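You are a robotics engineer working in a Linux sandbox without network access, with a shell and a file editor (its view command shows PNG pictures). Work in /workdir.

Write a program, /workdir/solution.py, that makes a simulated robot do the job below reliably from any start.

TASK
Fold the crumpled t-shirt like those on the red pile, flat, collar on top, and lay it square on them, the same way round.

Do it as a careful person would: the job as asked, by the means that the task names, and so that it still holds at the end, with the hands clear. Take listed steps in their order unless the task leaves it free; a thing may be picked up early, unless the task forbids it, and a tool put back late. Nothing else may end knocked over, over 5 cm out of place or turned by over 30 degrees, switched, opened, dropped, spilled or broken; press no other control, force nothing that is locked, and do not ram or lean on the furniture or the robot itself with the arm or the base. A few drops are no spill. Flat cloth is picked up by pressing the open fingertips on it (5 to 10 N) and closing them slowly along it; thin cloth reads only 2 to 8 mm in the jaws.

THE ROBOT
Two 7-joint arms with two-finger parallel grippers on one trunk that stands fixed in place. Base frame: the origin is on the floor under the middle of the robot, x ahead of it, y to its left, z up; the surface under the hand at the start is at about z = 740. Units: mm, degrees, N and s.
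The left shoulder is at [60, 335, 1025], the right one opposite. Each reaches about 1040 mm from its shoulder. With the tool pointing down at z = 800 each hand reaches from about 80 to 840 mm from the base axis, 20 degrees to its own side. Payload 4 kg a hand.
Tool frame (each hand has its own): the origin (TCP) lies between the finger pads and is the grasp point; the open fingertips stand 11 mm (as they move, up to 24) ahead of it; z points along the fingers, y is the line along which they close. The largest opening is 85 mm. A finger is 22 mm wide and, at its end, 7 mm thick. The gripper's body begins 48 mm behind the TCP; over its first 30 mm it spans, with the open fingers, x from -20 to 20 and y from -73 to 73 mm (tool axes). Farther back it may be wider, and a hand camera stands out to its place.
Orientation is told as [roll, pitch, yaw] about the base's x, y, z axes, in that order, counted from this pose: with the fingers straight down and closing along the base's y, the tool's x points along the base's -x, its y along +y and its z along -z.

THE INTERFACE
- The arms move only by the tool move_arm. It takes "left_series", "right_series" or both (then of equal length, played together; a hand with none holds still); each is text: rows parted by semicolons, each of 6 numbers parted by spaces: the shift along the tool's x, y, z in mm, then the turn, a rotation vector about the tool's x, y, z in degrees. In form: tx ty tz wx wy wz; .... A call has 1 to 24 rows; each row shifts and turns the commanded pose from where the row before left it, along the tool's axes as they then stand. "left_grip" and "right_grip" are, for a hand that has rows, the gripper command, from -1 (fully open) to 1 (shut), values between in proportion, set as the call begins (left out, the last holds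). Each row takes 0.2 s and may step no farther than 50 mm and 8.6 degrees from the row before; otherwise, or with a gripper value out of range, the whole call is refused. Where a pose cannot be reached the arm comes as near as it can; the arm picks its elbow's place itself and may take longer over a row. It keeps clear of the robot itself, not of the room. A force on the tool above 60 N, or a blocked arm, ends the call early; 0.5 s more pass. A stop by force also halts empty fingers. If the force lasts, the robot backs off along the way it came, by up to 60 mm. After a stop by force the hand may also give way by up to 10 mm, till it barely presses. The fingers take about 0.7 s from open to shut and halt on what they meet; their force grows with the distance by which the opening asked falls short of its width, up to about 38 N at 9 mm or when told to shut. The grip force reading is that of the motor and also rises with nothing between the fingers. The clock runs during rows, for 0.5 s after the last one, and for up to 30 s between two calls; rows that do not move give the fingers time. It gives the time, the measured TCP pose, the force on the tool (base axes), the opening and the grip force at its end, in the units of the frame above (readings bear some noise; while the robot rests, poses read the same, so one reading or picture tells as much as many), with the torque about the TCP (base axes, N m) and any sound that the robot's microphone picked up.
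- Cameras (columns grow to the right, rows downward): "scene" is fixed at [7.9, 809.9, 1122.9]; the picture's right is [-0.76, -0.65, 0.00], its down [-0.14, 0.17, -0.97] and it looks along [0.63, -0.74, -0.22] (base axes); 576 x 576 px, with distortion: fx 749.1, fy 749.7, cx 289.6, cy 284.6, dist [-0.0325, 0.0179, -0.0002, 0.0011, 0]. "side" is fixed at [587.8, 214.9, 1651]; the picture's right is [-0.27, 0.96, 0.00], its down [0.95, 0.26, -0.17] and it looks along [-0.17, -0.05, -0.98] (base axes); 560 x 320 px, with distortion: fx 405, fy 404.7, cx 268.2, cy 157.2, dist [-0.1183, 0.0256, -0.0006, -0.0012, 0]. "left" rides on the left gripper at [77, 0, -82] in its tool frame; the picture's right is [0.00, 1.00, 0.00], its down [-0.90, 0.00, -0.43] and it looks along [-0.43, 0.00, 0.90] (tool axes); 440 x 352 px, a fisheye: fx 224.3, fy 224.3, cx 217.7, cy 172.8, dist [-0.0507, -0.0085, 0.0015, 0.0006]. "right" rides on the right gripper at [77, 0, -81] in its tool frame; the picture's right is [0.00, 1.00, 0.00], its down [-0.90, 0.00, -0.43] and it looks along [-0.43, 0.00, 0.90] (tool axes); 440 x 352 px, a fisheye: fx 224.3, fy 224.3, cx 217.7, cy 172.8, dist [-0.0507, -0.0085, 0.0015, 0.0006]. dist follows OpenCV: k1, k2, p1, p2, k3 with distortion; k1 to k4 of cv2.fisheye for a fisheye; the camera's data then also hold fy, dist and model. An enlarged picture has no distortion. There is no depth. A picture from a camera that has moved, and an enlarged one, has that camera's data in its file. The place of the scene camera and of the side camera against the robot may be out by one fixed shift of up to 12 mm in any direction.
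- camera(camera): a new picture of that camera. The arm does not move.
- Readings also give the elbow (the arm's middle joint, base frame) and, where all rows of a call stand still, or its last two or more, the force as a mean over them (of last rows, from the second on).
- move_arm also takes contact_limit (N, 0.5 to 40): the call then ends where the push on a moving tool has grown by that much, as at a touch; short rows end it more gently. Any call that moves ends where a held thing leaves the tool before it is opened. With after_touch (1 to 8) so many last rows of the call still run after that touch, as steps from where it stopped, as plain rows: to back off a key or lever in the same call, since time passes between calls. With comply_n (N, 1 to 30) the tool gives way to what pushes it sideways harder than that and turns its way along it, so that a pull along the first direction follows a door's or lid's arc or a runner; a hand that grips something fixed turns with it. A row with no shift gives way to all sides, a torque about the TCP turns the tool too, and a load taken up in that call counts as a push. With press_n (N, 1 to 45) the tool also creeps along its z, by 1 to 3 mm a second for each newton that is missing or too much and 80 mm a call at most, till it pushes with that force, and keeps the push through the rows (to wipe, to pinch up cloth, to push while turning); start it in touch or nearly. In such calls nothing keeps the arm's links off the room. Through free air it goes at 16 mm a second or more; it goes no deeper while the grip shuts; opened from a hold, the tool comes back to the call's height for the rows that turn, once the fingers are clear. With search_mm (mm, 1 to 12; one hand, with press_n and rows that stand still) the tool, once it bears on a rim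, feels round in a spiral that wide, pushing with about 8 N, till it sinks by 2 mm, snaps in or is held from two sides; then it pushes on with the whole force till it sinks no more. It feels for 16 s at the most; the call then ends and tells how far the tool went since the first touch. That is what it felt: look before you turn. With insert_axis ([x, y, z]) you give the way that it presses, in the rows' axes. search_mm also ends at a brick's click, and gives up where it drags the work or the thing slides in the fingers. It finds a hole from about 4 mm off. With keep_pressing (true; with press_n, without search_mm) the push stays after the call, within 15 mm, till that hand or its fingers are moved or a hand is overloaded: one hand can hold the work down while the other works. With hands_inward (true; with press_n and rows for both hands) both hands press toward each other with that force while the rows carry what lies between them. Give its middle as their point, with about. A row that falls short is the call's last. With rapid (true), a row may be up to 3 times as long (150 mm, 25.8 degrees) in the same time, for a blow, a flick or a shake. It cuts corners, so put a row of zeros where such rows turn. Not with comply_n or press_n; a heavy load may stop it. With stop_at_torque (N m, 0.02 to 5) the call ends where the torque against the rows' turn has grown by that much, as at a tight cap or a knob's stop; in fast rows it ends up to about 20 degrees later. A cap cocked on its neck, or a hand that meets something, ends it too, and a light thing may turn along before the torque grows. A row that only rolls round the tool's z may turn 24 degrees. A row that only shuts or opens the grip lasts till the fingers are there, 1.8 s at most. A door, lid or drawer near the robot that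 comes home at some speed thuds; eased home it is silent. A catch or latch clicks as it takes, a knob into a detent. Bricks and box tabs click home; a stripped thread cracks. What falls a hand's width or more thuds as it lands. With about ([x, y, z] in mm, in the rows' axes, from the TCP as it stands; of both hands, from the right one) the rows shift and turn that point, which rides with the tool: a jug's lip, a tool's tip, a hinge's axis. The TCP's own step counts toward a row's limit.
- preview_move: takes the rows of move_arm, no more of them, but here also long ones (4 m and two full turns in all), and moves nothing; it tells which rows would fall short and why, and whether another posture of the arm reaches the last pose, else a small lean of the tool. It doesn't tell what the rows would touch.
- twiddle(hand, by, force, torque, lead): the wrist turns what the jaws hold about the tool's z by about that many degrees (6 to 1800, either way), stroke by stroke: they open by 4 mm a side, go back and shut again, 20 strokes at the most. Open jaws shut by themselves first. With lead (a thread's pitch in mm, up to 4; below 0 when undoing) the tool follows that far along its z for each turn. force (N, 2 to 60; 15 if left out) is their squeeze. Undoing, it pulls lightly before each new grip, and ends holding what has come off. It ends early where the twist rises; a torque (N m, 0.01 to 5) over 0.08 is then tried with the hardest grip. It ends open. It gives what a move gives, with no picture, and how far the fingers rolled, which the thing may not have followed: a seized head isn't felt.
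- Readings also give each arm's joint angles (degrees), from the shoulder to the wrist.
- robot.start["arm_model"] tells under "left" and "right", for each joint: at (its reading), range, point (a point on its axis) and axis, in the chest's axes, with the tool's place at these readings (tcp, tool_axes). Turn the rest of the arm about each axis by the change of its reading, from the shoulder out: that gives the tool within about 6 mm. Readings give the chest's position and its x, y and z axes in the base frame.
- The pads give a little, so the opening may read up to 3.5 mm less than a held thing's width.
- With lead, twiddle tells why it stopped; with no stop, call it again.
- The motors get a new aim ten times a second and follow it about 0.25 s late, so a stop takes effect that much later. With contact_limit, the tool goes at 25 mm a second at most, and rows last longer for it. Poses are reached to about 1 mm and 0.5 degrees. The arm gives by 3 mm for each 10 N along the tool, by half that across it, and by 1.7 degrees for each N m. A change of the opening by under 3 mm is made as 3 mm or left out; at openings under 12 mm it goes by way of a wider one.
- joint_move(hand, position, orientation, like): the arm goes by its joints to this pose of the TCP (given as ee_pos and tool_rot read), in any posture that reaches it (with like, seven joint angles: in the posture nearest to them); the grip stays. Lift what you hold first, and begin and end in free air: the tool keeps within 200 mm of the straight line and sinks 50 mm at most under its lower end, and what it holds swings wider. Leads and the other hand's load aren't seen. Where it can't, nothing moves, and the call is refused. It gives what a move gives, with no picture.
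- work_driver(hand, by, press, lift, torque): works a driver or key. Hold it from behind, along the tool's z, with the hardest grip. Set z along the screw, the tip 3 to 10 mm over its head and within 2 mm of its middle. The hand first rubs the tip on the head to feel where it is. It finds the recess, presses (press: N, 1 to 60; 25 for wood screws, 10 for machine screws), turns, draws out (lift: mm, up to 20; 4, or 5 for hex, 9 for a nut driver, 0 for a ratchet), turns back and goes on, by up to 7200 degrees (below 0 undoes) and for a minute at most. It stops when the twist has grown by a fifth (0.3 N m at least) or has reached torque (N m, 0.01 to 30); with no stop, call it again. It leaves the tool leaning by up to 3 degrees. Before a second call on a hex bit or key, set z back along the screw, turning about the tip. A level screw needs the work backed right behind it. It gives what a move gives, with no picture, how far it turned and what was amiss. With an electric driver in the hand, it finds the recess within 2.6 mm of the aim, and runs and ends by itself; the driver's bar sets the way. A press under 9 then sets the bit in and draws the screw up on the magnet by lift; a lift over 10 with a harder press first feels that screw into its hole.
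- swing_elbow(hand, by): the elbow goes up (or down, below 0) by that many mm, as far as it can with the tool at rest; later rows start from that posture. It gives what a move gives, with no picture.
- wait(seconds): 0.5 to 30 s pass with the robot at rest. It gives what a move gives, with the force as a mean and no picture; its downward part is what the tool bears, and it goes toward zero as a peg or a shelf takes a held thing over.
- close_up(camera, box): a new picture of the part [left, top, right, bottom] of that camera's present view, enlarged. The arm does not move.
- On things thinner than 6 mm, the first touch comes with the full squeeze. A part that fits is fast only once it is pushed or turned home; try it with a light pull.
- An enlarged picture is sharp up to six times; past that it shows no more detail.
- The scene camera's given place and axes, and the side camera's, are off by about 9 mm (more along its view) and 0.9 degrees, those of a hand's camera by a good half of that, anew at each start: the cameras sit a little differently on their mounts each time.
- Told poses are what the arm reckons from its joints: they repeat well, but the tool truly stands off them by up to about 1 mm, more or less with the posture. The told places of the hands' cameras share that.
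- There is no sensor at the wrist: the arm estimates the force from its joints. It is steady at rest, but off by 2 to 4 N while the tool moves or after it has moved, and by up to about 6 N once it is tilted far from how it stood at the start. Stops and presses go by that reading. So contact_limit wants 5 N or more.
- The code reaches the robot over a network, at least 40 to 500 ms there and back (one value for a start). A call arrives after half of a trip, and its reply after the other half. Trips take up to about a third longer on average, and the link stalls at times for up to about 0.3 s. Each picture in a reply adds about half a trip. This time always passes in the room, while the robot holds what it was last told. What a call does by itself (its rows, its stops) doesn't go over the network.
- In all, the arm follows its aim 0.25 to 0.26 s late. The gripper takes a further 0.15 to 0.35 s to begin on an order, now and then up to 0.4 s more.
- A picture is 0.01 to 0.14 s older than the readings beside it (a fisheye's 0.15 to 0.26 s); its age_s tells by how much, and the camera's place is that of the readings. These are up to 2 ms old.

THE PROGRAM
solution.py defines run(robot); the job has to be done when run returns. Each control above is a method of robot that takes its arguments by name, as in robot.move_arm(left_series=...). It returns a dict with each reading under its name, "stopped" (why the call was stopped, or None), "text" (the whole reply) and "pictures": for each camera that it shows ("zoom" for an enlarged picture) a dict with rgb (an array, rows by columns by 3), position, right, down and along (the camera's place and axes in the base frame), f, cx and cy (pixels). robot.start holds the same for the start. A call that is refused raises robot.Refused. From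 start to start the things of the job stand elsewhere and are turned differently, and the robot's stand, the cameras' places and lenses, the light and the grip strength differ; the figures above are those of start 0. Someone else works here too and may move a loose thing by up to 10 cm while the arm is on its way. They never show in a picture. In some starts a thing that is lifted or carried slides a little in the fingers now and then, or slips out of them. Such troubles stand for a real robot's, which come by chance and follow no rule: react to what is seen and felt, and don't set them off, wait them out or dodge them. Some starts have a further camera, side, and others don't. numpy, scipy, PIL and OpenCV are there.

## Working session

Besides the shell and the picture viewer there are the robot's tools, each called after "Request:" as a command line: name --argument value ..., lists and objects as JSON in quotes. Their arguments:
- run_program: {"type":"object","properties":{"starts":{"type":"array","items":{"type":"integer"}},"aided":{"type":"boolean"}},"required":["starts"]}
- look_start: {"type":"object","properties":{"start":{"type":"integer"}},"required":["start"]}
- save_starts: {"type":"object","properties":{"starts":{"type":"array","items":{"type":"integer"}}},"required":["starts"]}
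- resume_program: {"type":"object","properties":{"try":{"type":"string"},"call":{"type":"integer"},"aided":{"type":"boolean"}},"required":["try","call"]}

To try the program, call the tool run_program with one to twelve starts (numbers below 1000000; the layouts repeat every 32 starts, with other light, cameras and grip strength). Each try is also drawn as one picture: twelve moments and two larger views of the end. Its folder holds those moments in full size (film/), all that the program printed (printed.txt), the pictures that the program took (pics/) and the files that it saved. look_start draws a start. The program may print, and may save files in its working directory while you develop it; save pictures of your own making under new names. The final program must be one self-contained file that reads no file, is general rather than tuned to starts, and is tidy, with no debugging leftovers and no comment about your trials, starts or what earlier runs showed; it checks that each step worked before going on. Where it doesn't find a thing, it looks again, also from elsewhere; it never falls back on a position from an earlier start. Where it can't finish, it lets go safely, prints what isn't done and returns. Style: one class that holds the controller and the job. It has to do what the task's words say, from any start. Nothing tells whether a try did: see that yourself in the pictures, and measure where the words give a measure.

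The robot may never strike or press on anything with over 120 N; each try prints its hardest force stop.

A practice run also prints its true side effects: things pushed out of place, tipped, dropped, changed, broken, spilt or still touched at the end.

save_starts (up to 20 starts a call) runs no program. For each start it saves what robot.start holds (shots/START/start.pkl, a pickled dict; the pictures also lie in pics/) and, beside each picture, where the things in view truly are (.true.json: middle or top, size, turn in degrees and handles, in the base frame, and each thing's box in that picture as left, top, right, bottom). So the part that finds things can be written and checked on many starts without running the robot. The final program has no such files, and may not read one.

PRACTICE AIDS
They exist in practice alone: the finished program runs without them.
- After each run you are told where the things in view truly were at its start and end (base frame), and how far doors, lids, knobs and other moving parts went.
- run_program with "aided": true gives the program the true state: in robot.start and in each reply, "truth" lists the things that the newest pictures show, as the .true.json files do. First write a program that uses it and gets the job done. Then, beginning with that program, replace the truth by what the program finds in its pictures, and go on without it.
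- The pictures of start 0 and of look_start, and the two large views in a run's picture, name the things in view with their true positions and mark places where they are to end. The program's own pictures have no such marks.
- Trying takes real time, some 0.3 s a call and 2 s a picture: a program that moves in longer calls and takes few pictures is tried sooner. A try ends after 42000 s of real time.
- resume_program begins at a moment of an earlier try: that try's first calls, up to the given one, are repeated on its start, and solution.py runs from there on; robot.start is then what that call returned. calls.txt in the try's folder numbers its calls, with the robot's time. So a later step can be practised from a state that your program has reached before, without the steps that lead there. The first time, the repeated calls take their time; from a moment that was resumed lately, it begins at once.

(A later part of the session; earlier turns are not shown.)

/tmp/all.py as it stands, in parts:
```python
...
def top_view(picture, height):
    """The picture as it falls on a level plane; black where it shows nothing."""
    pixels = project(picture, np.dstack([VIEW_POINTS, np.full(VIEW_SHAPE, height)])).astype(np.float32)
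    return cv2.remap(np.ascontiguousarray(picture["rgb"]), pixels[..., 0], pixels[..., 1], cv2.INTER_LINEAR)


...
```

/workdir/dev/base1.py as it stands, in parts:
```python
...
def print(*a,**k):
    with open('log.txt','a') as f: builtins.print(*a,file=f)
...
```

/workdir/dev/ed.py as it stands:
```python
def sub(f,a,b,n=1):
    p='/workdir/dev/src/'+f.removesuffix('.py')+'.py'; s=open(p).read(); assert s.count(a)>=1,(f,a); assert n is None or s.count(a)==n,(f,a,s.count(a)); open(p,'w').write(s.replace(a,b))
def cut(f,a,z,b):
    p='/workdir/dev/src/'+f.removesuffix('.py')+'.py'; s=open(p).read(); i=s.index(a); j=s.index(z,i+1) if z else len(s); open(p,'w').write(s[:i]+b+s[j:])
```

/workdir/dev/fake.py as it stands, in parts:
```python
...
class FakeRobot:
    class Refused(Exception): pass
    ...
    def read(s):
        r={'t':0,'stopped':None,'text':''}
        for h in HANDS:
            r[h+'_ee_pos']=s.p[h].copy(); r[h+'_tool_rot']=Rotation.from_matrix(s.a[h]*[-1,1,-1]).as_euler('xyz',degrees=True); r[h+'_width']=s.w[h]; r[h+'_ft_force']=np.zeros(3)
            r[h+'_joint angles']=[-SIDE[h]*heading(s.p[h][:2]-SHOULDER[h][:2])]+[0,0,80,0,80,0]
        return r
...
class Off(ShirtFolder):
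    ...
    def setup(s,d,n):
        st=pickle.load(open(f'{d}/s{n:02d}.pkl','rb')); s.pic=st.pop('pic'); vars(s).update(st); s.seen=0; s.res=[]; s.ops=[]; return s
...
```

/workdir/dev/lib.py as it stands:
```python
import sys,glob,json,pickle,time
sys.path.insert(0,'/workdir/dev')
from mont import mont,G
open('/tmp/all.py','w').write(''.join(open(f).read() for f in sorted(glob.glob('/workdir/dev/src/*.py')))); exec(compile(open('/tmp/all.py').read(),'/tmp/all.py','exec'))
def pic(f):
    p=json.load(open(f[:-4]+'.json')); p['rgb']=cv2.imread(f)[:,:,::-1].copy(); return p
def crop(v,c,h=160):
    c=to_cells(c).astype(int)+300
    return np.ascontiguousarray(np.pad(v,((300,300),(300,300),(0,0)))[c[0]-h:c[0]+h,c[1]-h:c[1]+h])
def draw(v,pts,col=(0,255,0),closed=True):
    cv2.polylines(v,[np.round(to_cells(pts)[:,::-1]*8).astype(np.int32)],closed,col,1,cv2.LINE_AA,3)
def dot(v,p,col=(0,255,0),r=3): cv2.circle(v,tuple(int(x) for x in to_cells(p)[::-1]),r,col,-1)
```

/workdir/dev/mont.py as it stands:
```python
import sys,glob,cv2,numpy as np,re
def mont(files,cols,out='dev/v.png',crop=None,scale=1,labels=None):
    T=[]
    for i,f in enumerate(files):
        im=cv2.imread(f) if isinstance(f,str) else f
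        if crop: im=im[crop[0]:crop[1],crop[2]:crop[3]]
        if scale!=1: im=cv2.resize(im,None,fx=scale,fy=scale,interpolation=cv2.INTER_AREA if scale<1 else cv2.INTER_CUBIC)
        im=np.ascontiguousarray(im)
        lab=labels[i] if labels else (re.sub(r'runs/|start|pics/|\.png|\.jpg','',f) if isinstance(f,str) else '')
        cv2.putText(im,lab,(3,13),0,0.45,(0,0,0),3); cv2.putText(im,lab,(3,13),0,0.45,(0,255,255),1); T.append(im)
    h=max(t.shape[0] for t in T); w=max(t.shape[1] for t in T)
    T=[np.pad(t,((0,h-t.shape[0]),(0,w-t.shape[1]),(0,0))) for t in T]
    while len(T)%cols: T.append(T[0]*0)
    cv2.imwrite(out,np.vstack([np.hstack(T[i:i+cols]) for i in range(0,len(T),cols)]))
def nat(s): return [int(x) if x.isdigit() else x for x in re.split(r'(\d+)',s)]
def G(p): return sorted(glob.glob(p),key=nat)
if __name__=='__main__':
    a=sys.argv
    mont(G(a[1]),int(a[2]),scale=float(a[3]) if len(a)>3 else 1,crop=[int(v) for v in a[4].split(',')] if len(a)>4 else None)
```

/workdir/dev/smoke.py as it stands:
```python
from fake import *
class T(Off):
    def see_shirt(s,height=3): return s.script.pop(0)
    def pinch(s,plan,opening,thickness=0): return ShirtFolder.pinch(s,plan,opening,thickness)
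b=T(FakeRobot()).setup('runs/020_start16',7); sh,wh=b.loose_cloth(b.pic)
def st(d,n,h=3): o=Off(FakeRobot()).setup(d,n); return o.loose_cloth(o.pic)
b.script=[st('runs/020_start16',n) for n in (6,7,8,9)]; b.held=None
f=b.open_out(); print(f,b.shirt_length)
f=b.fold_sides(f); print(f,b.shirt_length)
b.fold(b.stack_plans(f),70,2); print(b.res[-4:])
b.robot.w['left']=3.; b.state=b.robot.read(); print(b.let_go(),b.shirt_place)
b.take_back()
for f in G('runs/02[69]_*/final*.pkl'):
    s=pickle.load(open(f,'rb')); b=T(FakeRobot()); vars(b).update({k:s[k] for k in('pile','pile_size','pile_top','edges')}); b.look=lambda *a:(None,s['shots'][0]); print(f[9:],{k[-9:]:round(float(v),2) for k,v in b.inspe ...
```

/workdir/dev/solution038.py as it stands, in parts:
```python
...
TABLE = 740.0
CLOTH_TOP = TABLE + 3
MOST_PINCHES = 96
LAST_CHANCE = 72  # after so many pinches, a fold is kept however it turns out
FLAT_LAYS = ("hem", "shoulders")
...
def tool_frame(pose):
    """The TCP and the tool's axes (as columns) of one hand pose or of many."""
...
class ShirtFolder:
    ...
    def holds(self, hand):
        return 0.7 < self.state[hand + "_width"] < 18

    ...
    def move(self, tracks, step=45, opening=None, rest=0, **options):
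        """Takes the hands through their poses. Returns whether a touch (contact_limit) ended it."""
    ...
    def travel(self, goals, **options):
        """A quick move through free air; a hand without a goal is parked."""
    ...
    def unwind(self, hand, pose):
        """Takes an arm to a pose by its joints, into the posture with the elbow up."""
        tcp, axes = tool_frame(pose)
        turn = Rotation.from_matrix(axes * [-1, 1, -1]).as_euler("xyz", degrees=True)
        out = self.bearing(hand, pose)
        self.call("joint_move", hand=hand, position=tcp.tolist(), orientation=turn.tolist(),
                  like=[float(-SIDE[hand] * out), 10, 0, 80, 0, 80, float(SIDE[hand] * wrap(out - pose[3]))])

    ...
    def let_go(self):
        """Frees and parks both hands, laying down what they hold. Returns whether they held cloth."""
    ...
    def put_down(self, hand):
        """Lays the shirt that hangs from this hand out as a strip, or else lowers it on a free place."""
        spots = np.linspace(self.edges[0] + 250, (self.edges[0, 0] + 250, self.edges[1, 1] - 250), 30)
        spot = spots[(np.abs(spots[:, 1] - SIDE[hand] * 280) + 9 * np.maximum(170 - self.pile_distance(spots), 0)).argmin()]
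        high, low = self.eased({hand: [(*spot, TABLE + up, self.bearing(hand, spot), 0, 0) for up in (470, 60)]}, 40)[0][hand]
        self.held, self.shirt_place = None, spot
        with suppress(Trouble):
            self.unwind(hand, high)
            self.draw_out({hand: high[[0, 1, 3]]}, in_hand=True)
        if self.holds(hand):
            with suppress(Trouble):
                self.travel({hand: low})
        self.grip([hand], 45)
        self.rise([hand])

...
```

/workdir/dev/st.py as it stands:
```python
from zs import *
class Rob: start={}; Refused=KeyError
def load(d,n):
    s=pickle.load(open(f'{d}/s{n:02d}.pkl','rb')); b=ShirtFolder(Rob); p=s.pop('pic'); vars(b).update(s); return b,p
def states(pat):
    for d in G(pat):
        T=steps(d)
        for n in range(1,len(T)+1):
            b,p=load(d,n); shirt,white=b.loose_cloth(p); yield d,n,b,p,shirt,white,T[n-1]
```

View /workdir/dev/v.png

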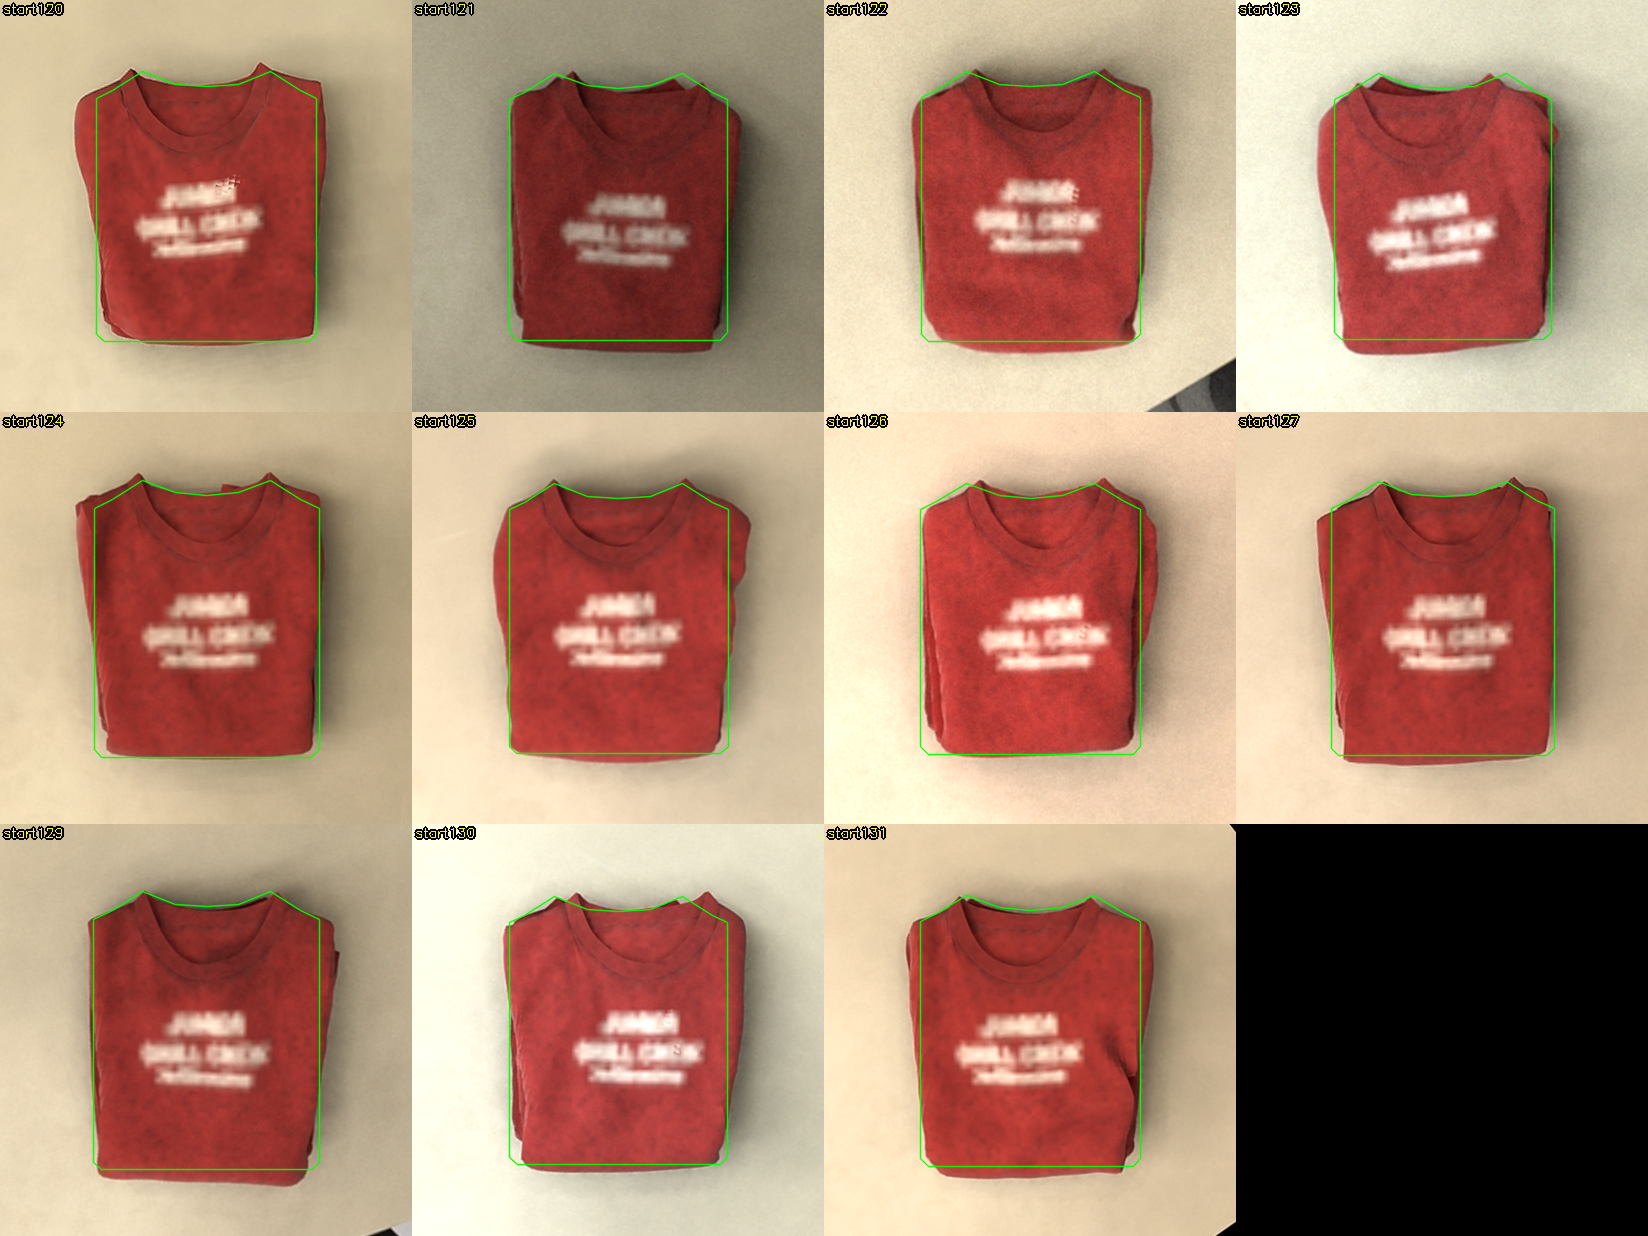

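View /workdir/runs/038_start128/film.png

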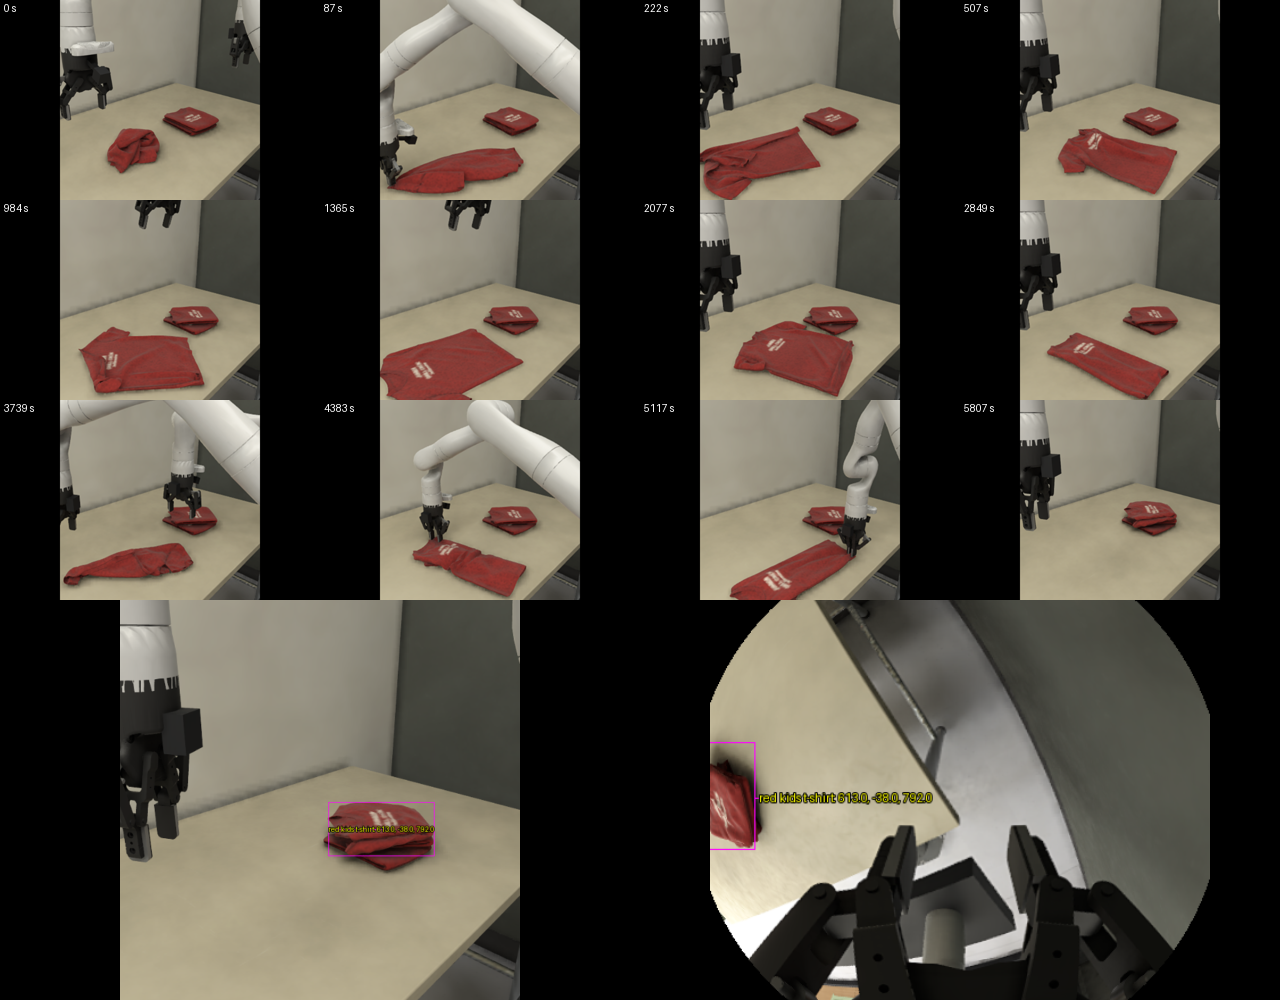

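```bash
cd /workdir && awk '$2>495 && $2<900' runs/038_start128/calls.txt | awk '{printf "%s:%s:%s ", $1,$2,substr($4,1,4)}'; echo; ls runs/038_start128/pics | head -80 | tr '\n' ' '; cat dev/zseq.py
```

```text
158:497.2:move 159:499.6:move 160:502.3:move 161:502.6:came 162:502.9:clos 163:506.8:move 164:511.0:join 165:513.4:move 166:513.6:prev 167:514.5:move 168:517.5:move 169:523.3:move 170:529.0:move 171:531.9:move 172:536.1:move 173:537.5:move 174:538.6:move 175:540.7:move 176:541.0:came 177:541.2:clos 178:545.5:move 179:549.8:join 180:552.0:join 181:553.7:move 182:553.9:prev 183:555.0:move 184:557.9:move 185:560.2:move 186:563.6:move 187:567.0:move 188:570.1:move 189:573.5:move 190:575.1:move 191:576.5:move 192:580.1:move 193:580.4:came 194:580.7:clos 195:586.0:move 196:592.3:join 197:595.7:join 198:597.3:move 199:597.5:prev 200:598.4:move 201:601.5:move 202:607.2:move 203:611.1:move 204:616.5:move 205:620.3:move 206:622.8:move 207:624.2:move 208:627.4:move 209:632.2:join 210:636.6:move 211:639.1:move 212:640.6:move 213:642.9:move 214:645.6:move 215:645.8:came 216:646.1:clos 217:648.3:move 218:648.5:came 219:648.9:clos 220:653.4:move 221:660.5:join 222:662.1:move 223:662.4:prev 224:663.3:move 225:666.1:move 226:668.1:move 227:673.8:move 228:676.2:move 229:679.8:move 230:681.9:move 231:683.0:move 232:685.4:move 233:685.6:came 234:685.9:clos 235:688.7:move 236:688.9:came 237:689.2:clos 238:695.6:move 239:702.0:join 240:710.1:join 241:711.7:move 242:711.9:prev 243:713.0:move 244:715.9:move 245:721.7:move 246:728.1:move 247:729.5:move 248:733.8:move 249:736.8:move 250:741.7:move 251:743.4:move 252:745.3:move 253:749.8:move 254:750.0:came 255:750.3:clos 256:756.5:move 257:760.6:join 258:768.4:join 259:770.1:move 260:770.5:prev 261:771.4:move 262:774.5:move 263:780.2:move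 264:784.9:move 265:788.6:move 266:792.3:move 267:796.0:move 268:798.3:move 269:799.6:move 270:803.2:move 271:803.4:came 272:803.7:clos 273:808.7:move 274:813.5:join 275:817.8:join 276:819.5:move 277:819.7:prev 278:821.4:move 279:824.4:move 280:830.1:move 281:834.2:move 282:837.5:move 283:841.3:move 284:845.5:move 285:847.6:move 286:849.0:move 287:852.4:move 288:852.6:came 289:853.0:clos 290:884.5:move 291:889.1:join 292:895.7:join 293:897.2:move 294:897.5:prev 295:899.1:move 
000_left.json 000_left.png 000_right.json 000_right.png 000_scene.json 000_scene.png 000_side.json 000_side.png 006_left.json 006_left.png 007_right.json 007_right.png 010_right.json 010_right.png 011_zoom.json 011_zoom.png 013_left.json 013_left.png 014_zoom.json 014_zoom.png 017_left.json 017_left.png 018_zoom.json 018_zoom.png 020_left.json 020_left.png 021_zoom.json 021_zoom.png 024_right.json 024_right.png 025_zoom.json 025_zoom.png 027_right.json 027_right.png 028_zoom.json 028_zoom.png 031_right.json 031_right.png 032_zoom.json 032_zoom.png 034_right.json 034_right.png 035_zoom.json 035_zoom.png 038_left.json 038_left.png 039_zoom.json 039_zoom.png 059_left.json 059_left.png 060_zoom.json 060_zoom.png 082_left.json 082_left.png 083_zoom.json 083_zoom.png 1004_left.json 1004_left.png 1005_zoom.json 1005_zoom.png 1019_left.json 1019_left.png 1020_zoom.json 1020_zoom.png 1022_right.json 1022_right.png 1023_zoom.json 1023_zoom.png 103_left.json 103_left.png 104_zoom.json 104_zoom.png 1070_right.json 1070_right.png 1071_zoom.json 1071_zoom.png 1073_right.json 1073_right.png 1074_zoom.json 1074_zoom.png from lib import *
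T=[];L=[]
for d in sys.argv[3:]:
    for i,f in enumerate(G('runs/'+d+'/pics/*zoom.png')[8:]):
        p=pic(f); h,w=p['rgb'].shape[:2]; ray=np.array(p['along'])+np.array(p['right'])*(w/2-p['cx'])/p['f']+np.array(p['down'])*(h/2-p['cy'])/p['f']
        c=(np.array(p['position'])+ray*(743-p['position'][2])/ray[2])[:2]
        T.append(crop(top_view(p,743),c,160)[:,:,::-1]); L.append(d[9:]+':'+f.split('/')[-1].split('_')[0])
mont(T,int(sys.argv[1]),labels=L,scale=float(sys.argv[2]))
```

```bash
cd /workdir && cat > dev/t3.py <<'E'
from lib import *
T=[];L=[]
for n in (161,176,193,215,218,233):
    f=[f for f in G(f'runs/038_start128/pics/{n}_*.png')][0]
    T.append(crop(top_view(pic(f),750),np.array([600,200]),250)[:,:,::-1]); L.append(f.split('/')[-1])
mont(T,3,labels=L)
E
python3 dev/t3.py
```

```text
Traceback (most recent call last):
  File "/workdir/dev/t3.py", line 4, in <module>
    f=[f for f in G(f'runs/038_start128/pics/{n}_*.png')][0]
      ~~~~~~~~~~~~~~~~~~~~~~~~~~~~~~~~~~~~~~~~~~~~~~~~~~~^^^
IndexError: list index out of range
```

View /workdir/dev/v.png

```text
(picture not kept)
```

```bash
cd /workdir && cat > dev/t3.py <<'E'
from lib import *
d='runs/038_start128'; num=lambda f:int(f.split('/')[-1].split('_')[0])
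F=sorted([f for f in glob.glob(d+'/pics/*.png') if num(f)>0 and 'zoom' not in f],key=num)
C=[l.split() for l in open(d+'/calls.txt') if 'camera' in l]; print(len(F),len(C))
T=[];L=[]
for f,c in zip(F,C):
    if 150<int(c[0])<280:
        T.append(crop(top_view(pic(f),750),np.array([600,200]),220)[:,:,::-1]); L.append(f"call {c[0]} {c[1]}s")
mont(T,3,labels=L,scale=0.95)
E
python3 dev/t3.py; grep -n "def G" -A3 dev/mont.py
```

```text
133 133
16:def G(p): return sorted(glob.glob(p),key=nat)
17-if __name__=='__main__':
18-    a=sys.argv
19-    mont(G(a[1]),int(a[2]),scale=float(a[3]) if len(a)>3 else 1,crop=[int(v) for v in a[4].split(',')] if len(a)>4 else None)
```

View /workdir/dev/v.png

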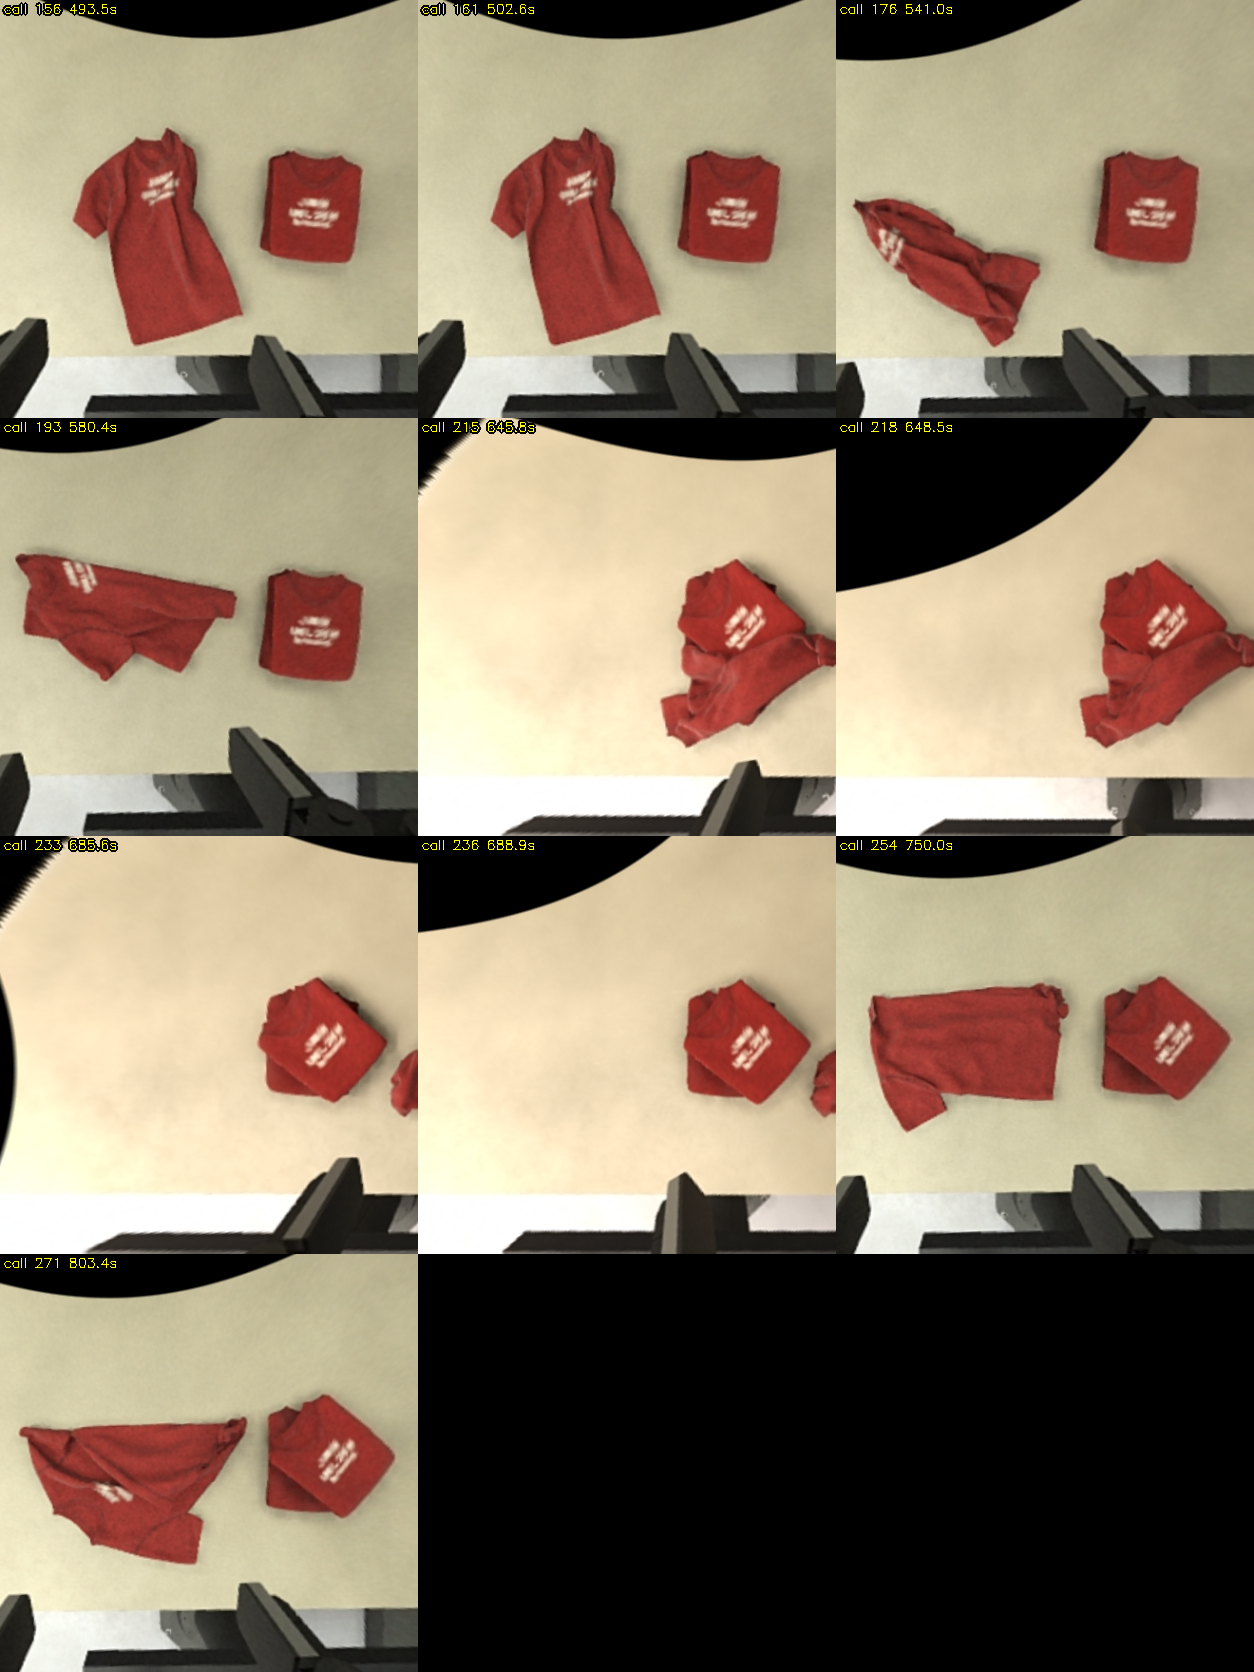

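```bash
cd /workdir; for d in runs/038_*; do echo $d $(wc -l < $d/calls.txt) first $(date -u -r $d/pics/006_left.png +%H:%M) last $(date -u -r $d/pics/$(ls -t $d/pics | head -1) +%H:%M) film $(date -u -r $d/film.png +%H:%M) pinches~$(grep -c preview $d/calls.txt); done; sed -n 204,214p runs/038_start128/calls.txt; cat dev/rej.py; cat dev/fake.py; python3 dev/rej.py 'runs/038_start12[0156]' 'runs/038_start130'
```

```text
runs/038_start120 601 first 00:00 last 00:00 film 00:00 pinches~32
runs/038_start121 1185 first 00:00 last 00:00 film 00:00 pinches~63
runs/038_start122 317 first 00:00 last 00:00 film 00:00 pinches~15
runs/038_start123 299 first 00:00 last 00:00 film 00:00 pinches~14
runs/038_start124 222 first 00:00 last 00:00 film 00:00 pinches~10
runs/038_start125 750 first 00:00 last 00:00 film 00:00 pinches~39
runs/038_start126 392 first 00:00 last 00:00 film 00:00 pinches~18
runs/038_start127 243 first 00:00 last 00:00 film 00:00 pinches~11
runs/038_start128 1934 first 00:00 last 00:00 film 00:00 pinches~105
runs/038_start129 226 first 00:00 last 00:00 film 00:00 pinches~10
runs/038_start130 853 first 00:00 last 00:00 film 00:00 pinches~43
runs/038_start131 235 first 00:00 last 00:00 film 00:00 pinches~12
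204 616.5 s move_arm
205 620.3 s move_arm
206 622.8 s move_arm
207 624.2 s move_arm
208 627.4 s move_arm
209 632.2 s joint_move
210 636.6 s move_arm
211 639.1 s move_arm
212 640.6 s move_arm
213 642.9 s move_arm
214 645.6 s move_arm
from cal import *
T=[];L=[];W=[]
for d in G(sys.argv[1]):
    F=finals(d); ok='Not done' not in open(d+'/printed.txt').read(); f0=pile_of(zooms(d)[7]); mid=lambda f:place(f[0],(0,f[1][1]/2))
    for i,(a,b) in enumerate(F):
        fr,size=pile_of(a,mid(f0))[:2]; p=pic(b); view=top_view(p,797)
        white=cloth_and_print(view)[1]&(box_distance(within(fr,VIEW_POINTS),np.array([-95,0]),np.array([95,225]))<0)
        o=within(fr,VIEW_POINTS[shirt_and_pile(view,white)[0]]); W.append([np.ptp(o[(o[:,1]>y)&(o[:,1]<y+20),0]) for y in(30,70,110,150,180)]+[o[:,1].min(),o[:,1].max()-size[1]])
        if i<len(F)-ok: T.append(fview(fr,size,p,797)); L.append(d[9:]+':'+b.split('/')[-1][:4])
print(np.mean(W,0),np.std(W,0),len(W)); mont(T,5,labels=L,scale=0.85)
from st import *
class FakeRobot:
    class Refused(Exception): pass
    def __init__(s):
        s.p={'left':np.array([430,620,1044.]),'right':np.array([430,-620,1044.])}; s.a={h:np.diag([-1.,1,-1]) for h in HANDS}; s.w={h:85. for h in HANDS}; s.start=s.read(); s.rows=0
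    def read(s):
        r={'t':0,'stopped':None,'text':''}
        for h in HANDS:
            r[h+'_ee_pos']=s.p[h].copy(); r[h+'_tool_rot']=Rotation.from_matrix(s.a[h]*[-1,1,-1]).as_euler('xyz',degrees=True); r[h+'_width']=s.w[h]; r[h+'_ft_force']=np.zeros(3)
            r[h+'_joint angles']=[-SIDE[h]*heading(s.p[h][:2]-SHOULDER[h][:2])]+[0,0,80,0,80,0]
        return r
    def move_arm(s,**k):
        for h in HANDS:
            if h+'_series' in k:
                R=np.array([[float(v) for v in r.split()] for r in k[h+'_series'].split(';')]); m=3 if k.get('rapid') else 1
                assert len(R)<=24 and length(R[:,:3]).max()<=50*m and length(R[:,3:]).max()<=8.6*m,R
                for r in R: s.p[h]=s.p[h]+s.a[h]@r[:3]; s.a[h]=s.a[h]@Rotation.from_rotvec(r[3:],degrees=True).as_matrix()
                if h+'_grip' in k: s.w[h]=max(3,(1-k[h+'_grip'])*42.5)
        return s.read()
    def preview_move(s,**k): return {'text':''}
    def wait(s,**k): return s.read()
    def joint_move(s,hand,position,orientation,like):
        s.p[hand]=np.array(position); s.a[hand]=Rotation.from_euler('xyz',orientation,degrees=True).as_matrix()*[-1,1,-1]; return s.read()
class Done(BaseException): pass
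class Off(ShirtFolder):
    res=[]; ops=[]
    def setup(s,d,n):
        st=pickle.load(open(f'{d}/s{n:02d}.pkl','rb')); s.pic=st.pop('pic'); vars(s).update(st); s.seen=0; s.res=[]; s.ops=[]; return s
    def see_shirt(s,height=3):
        s.seen+=1
        if s.seen>1: raise Done
        return s.loose_cloth(s.pic)
    def pinch(s,plan,opening,thickness=0):
        s.ops.append(([('hem' if f.f_locals['by_hem'] else 'shoulders') if f.f_code.co_name=='lay_flat' else f.f_code.co_name for f,_ in traceback.walk_stack(sys._getframe()) if f.f_code.co_name in('take_back','draw_out','spread','lay_flat','turn_over','fold')][-1],plan[0])); return super().pinch(plan,opening)
    def plans_for(s,t,g,d=LOOSE_DRIFT):
        r=super().plans_for(t,g,d); s.res.append(f"{r[0][1]:.0f}/{r[0][2]:.1f}"); return r
    def recover(s,t): print('   trouble',t); return super().recover(t)
if __name__=='__main__':
    for d in G(sys.argv[1]):
        for n in range(1,len(G(d+'/s*.pkl'))+1):
            b=Off(FakeRobot()).setup(d,n); t0=time.time()
            if b.loose_cloth(b.pic)[0] is None or area(b.loose_cloth(b.pic)[0])<25000: continue
            if n>1 and b.held is None: b.held=b.shirt_place+np.array([[150,200],[150,-200]])
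            try: r=b.open_out()
            except Done: r=None
            op,plan=b.ops[-1] if b.ops else ('FLAT',{})
            print(d[5:],n,op,r if r is not None else b.last_lay,*b.res[-5:],f'{time.time()-t0:.1f}s',[int(wrap(p[1,3]-heading(plan['left'][1,:2]-plan['right'][1,:2]),180)) for p in plan.values()] if op in('hem','shoulders') else '')
[194.  191.  180.6 169.5 166.3  -2.8   4.8] [7.3 7.3 3.6 2.6 2.3 3.  2.3] 8
```

```bash
cd /workdir/dev && cat > t2.py <<'E'
from ed import *
sub('a_head','MOST_PINCHES = 96','MOST_PINCHES = 78')
sub('a_head','LAST_CHANCE = 72','LAST_CHANCE = 60')
sub('e_job','''        self.held, self.shirt_place = None, spot
        with suppress(Trouble):
            self.unwind(hand, high)
''','''        self.held, self.shirt_place = None, spot
        # The shirt is lifted clear first: pulled along low, it would drag the pile with it.
        lifted = self.pose(hand)
        lifted[2] = max(lifted[2], TABLE + 420)
        with suppress(Trouble):
            self.move(self.eased({hand: [lifted]}, 40)[0])
        with suppress(Trouble):
            self.unwind(hand, high)
''')
sub('e_job','''        if self.holds(hand):
            with suppress(Trouble):
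                self.travel({hand: low})
''','''        if self.holds(hand):
            for pose in (high, low):
                with suppress(Trouble):
                    self.travel({hand: pose})
''')
E
python3 t2.py; cd ..; cat > dev/t4.py <<'E'
from fake import *
class Stubborn(FakeRobot):
    refuse=False
    def joint_move(s,hand,**k):
        if s.refuse and s.w[hand]<10: raise s.Refused('no')
        return super().joint_move(hand,**k)
class T(Off):
    def call(s,c,**k):
        r=super().call(c,**k); s.tr.append(c[0]+str(s.pose(s.h).round().astype(int).tolist()).replace(' ','')+('*' if s.holds(s.h) else '')); return r
    def eased(s,t,*a):
        r=super().eased(t,*a); s.st.append(round(r[2],1)); return r
for refuse in (False,True):
  for h,p in (('right',(620,170,792,40,20,0)),('right',(700,200,792,-20,30,10)),('left',(640,560,792,0,0,0)),('left',(330,300,1100,60,0,0)),('right',(800,-300,760,90,0,-30))):
    b=T(Stubborn()).setup('runs/020_start16',7); b.robot.refuse=refuse; b.tr=[]; b.st=[]; b.h=h
    b.pile=np.array([705,-23,-6.]); b.edges=np.array([[290.,-650],[1050,700]])
    b.robot.p[h],b.robot.a[h]=tool_frame(np.array(p,float)); b.robot.w[h]=3.; b.state=b.robot.read()
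    b.let_go(); print(refuse,h,b.st[:2],*b.tr[1:9])
E
python3 dev/t4.py; python3 dev/smoke.py 2>&1 | head -4; cat dev/src/[a-f]*.py > solution.py; python3 -m py_compile solution.py; diff dev/solution038.py solution.py; cp solution.py dev/solution039.py
```

```text
False right [0.0, 0.0] m[620,170,910,40,20,0]* j[620,170,910,40,20,0]* m[620,170,1160,40,32,0]* j[540,-283,1210,6,7,0]* m[583,-536,792,6,5,2]* m[608,-580,745,6,4,1]* m[608,-580,745,6,4,1] m[614,-590,810,6,3,1]
False right [0.0, 0.0] m[700,200,910,-20,30,10]* j[700,200,910,-20,30,10]* m[700,200,1160,-12,40,27]* j[540,-283,1210,6,7,0]* m[583,-536,792,6,5,2]* m[608,-580,745,6,4,1]* m[608,-580,745,6,4,1] m[614,-590,810,6,3,1]
False left [0.0, 0.0] m[640,560,910,0,0,0]* j[640,560,910,0,0,0]* m[640,560,1160,0,12,4]* j[540,274,1210,-7,7,0]* m[654,487,792,-7,5,-2]* m[686,526,745,-7,4,-1]* m[686,526,745,-7,4,-1] m[694,535,810,-7,3,-1]
False left [0.0, 0.0] j[330,300,1100,60,0,0]* m[330,300,1160,60,0,0]* j[540,274,1210,-7,7,0]* m[654,487,792,-7,5,-2]* m[686,526,745,-7,4,-1]* m[686,526,745,-7,4,-1] m[694,535,810,-7,3,-1] m[694,535,810,-7,3,-1]
False right [0.0, 0.0] m[800,-300,910,90,0,-30]* j[800,-300,910,90,0,-30]* m[800,-300,1160,90,0,-30]* j[540,-283,1210,6,7,0]* m[583,-536,792,6,5,2]* m[608,-580,745,6,4,1]* m[608,-580,745,6,4,1] m[614,-590,810,6,3,1]
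True right [0.0, 0.0] m[620,170,910,40,20,0]* j[620,170,910,40,20,0]* m[620,170,1160,40,32,0]* m[540,-283,1210,6,7,0]* m[540,-283,800,6,6,0]* m[540,-283,800,6,6,0] m[540,-283,910,6,6,0] m[430,-620,1020,-30,0,0]
True right [0.0, 0.0] m[700,200,910,-20,30,10]* j[700,200,910,-20,30,10]* m[700,200,1160,-12,40,27]* m[540,-283,1210,6,7,0]* m[540,-283,800,6,6,0]* m[540,-283,800,6,6,0] m[540,-283,910,6,6,0] m[430,-620,1020,-30,0,0]
True left [0.0, 0.0] m[640,560,910,0,0,0]* j[640,560,910,0,0,0]* m[640,560,1160,0,12,4]* m[540,274,1210,-7,7,0]* m[540,274,800,-7,6,0]* m[540,274,800,-7,6,0] m[540,274,910,-7,6,0] m[430,620,1020,30,0,0]
True left [0.0, 0.0] j[330,300,1100,60,0,0]* m[330,300,1160,60,0,0]* m[540,274,1210,-7,7,0]* m[540,274,800,-7,6,0]* m[540,274,800,-7,6,0] m[540,274,910,-7,6,0] m[430,620,1020,30,0,0]
True right [0.0, 0.0] m[800,-300,910,90,0,-30]* j[800,-300,910,90,0,-30]* m[800,-300,1160,90,0,-30]* m[540,-283,1210,7,10,0]* m[540,-283,800,6,6,0]* m[540,-283,800,6,6,0] m[540,-283,910,6,6,0] m[430,-620,1020,-30,0,0]
[772.1 176.7  17.6] 424.3148676216002
[777.2 179.5  17.6] 425.7169905022808
['6/0.2', '11/0.2', '34/0.7', '928/9.8']
True [448.1 111.5]
25,26c25,26
< MOST_PINCHES = 96
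< LAST_CHANCE = 72  # after so many pinches, a fold is kept however it turns out
---
> MOST_PINCHES = 78
> LAST_CHANCE = 60  # after so many pinches, a fold is kept however it turns out
1285a1286,1290
>         # The shirt is lifted clear first: pulled along low, it would drag the pile with it.
>         lifted = self.pose(hand)
>         lifted[2] = max(lifted[2], TABLE + 420)
>         with suppress(Trouble):
>             self.move(self.eased({hand: [lifted]}, 40)[0])
1290,1291c1295,1297
<             with suppress(Trouble):
<                 self.travel({hand: low})
---
>             for pose in (high, low):
>                 with suppress(Trouble):
>                     self.travel({hand: pose})
```

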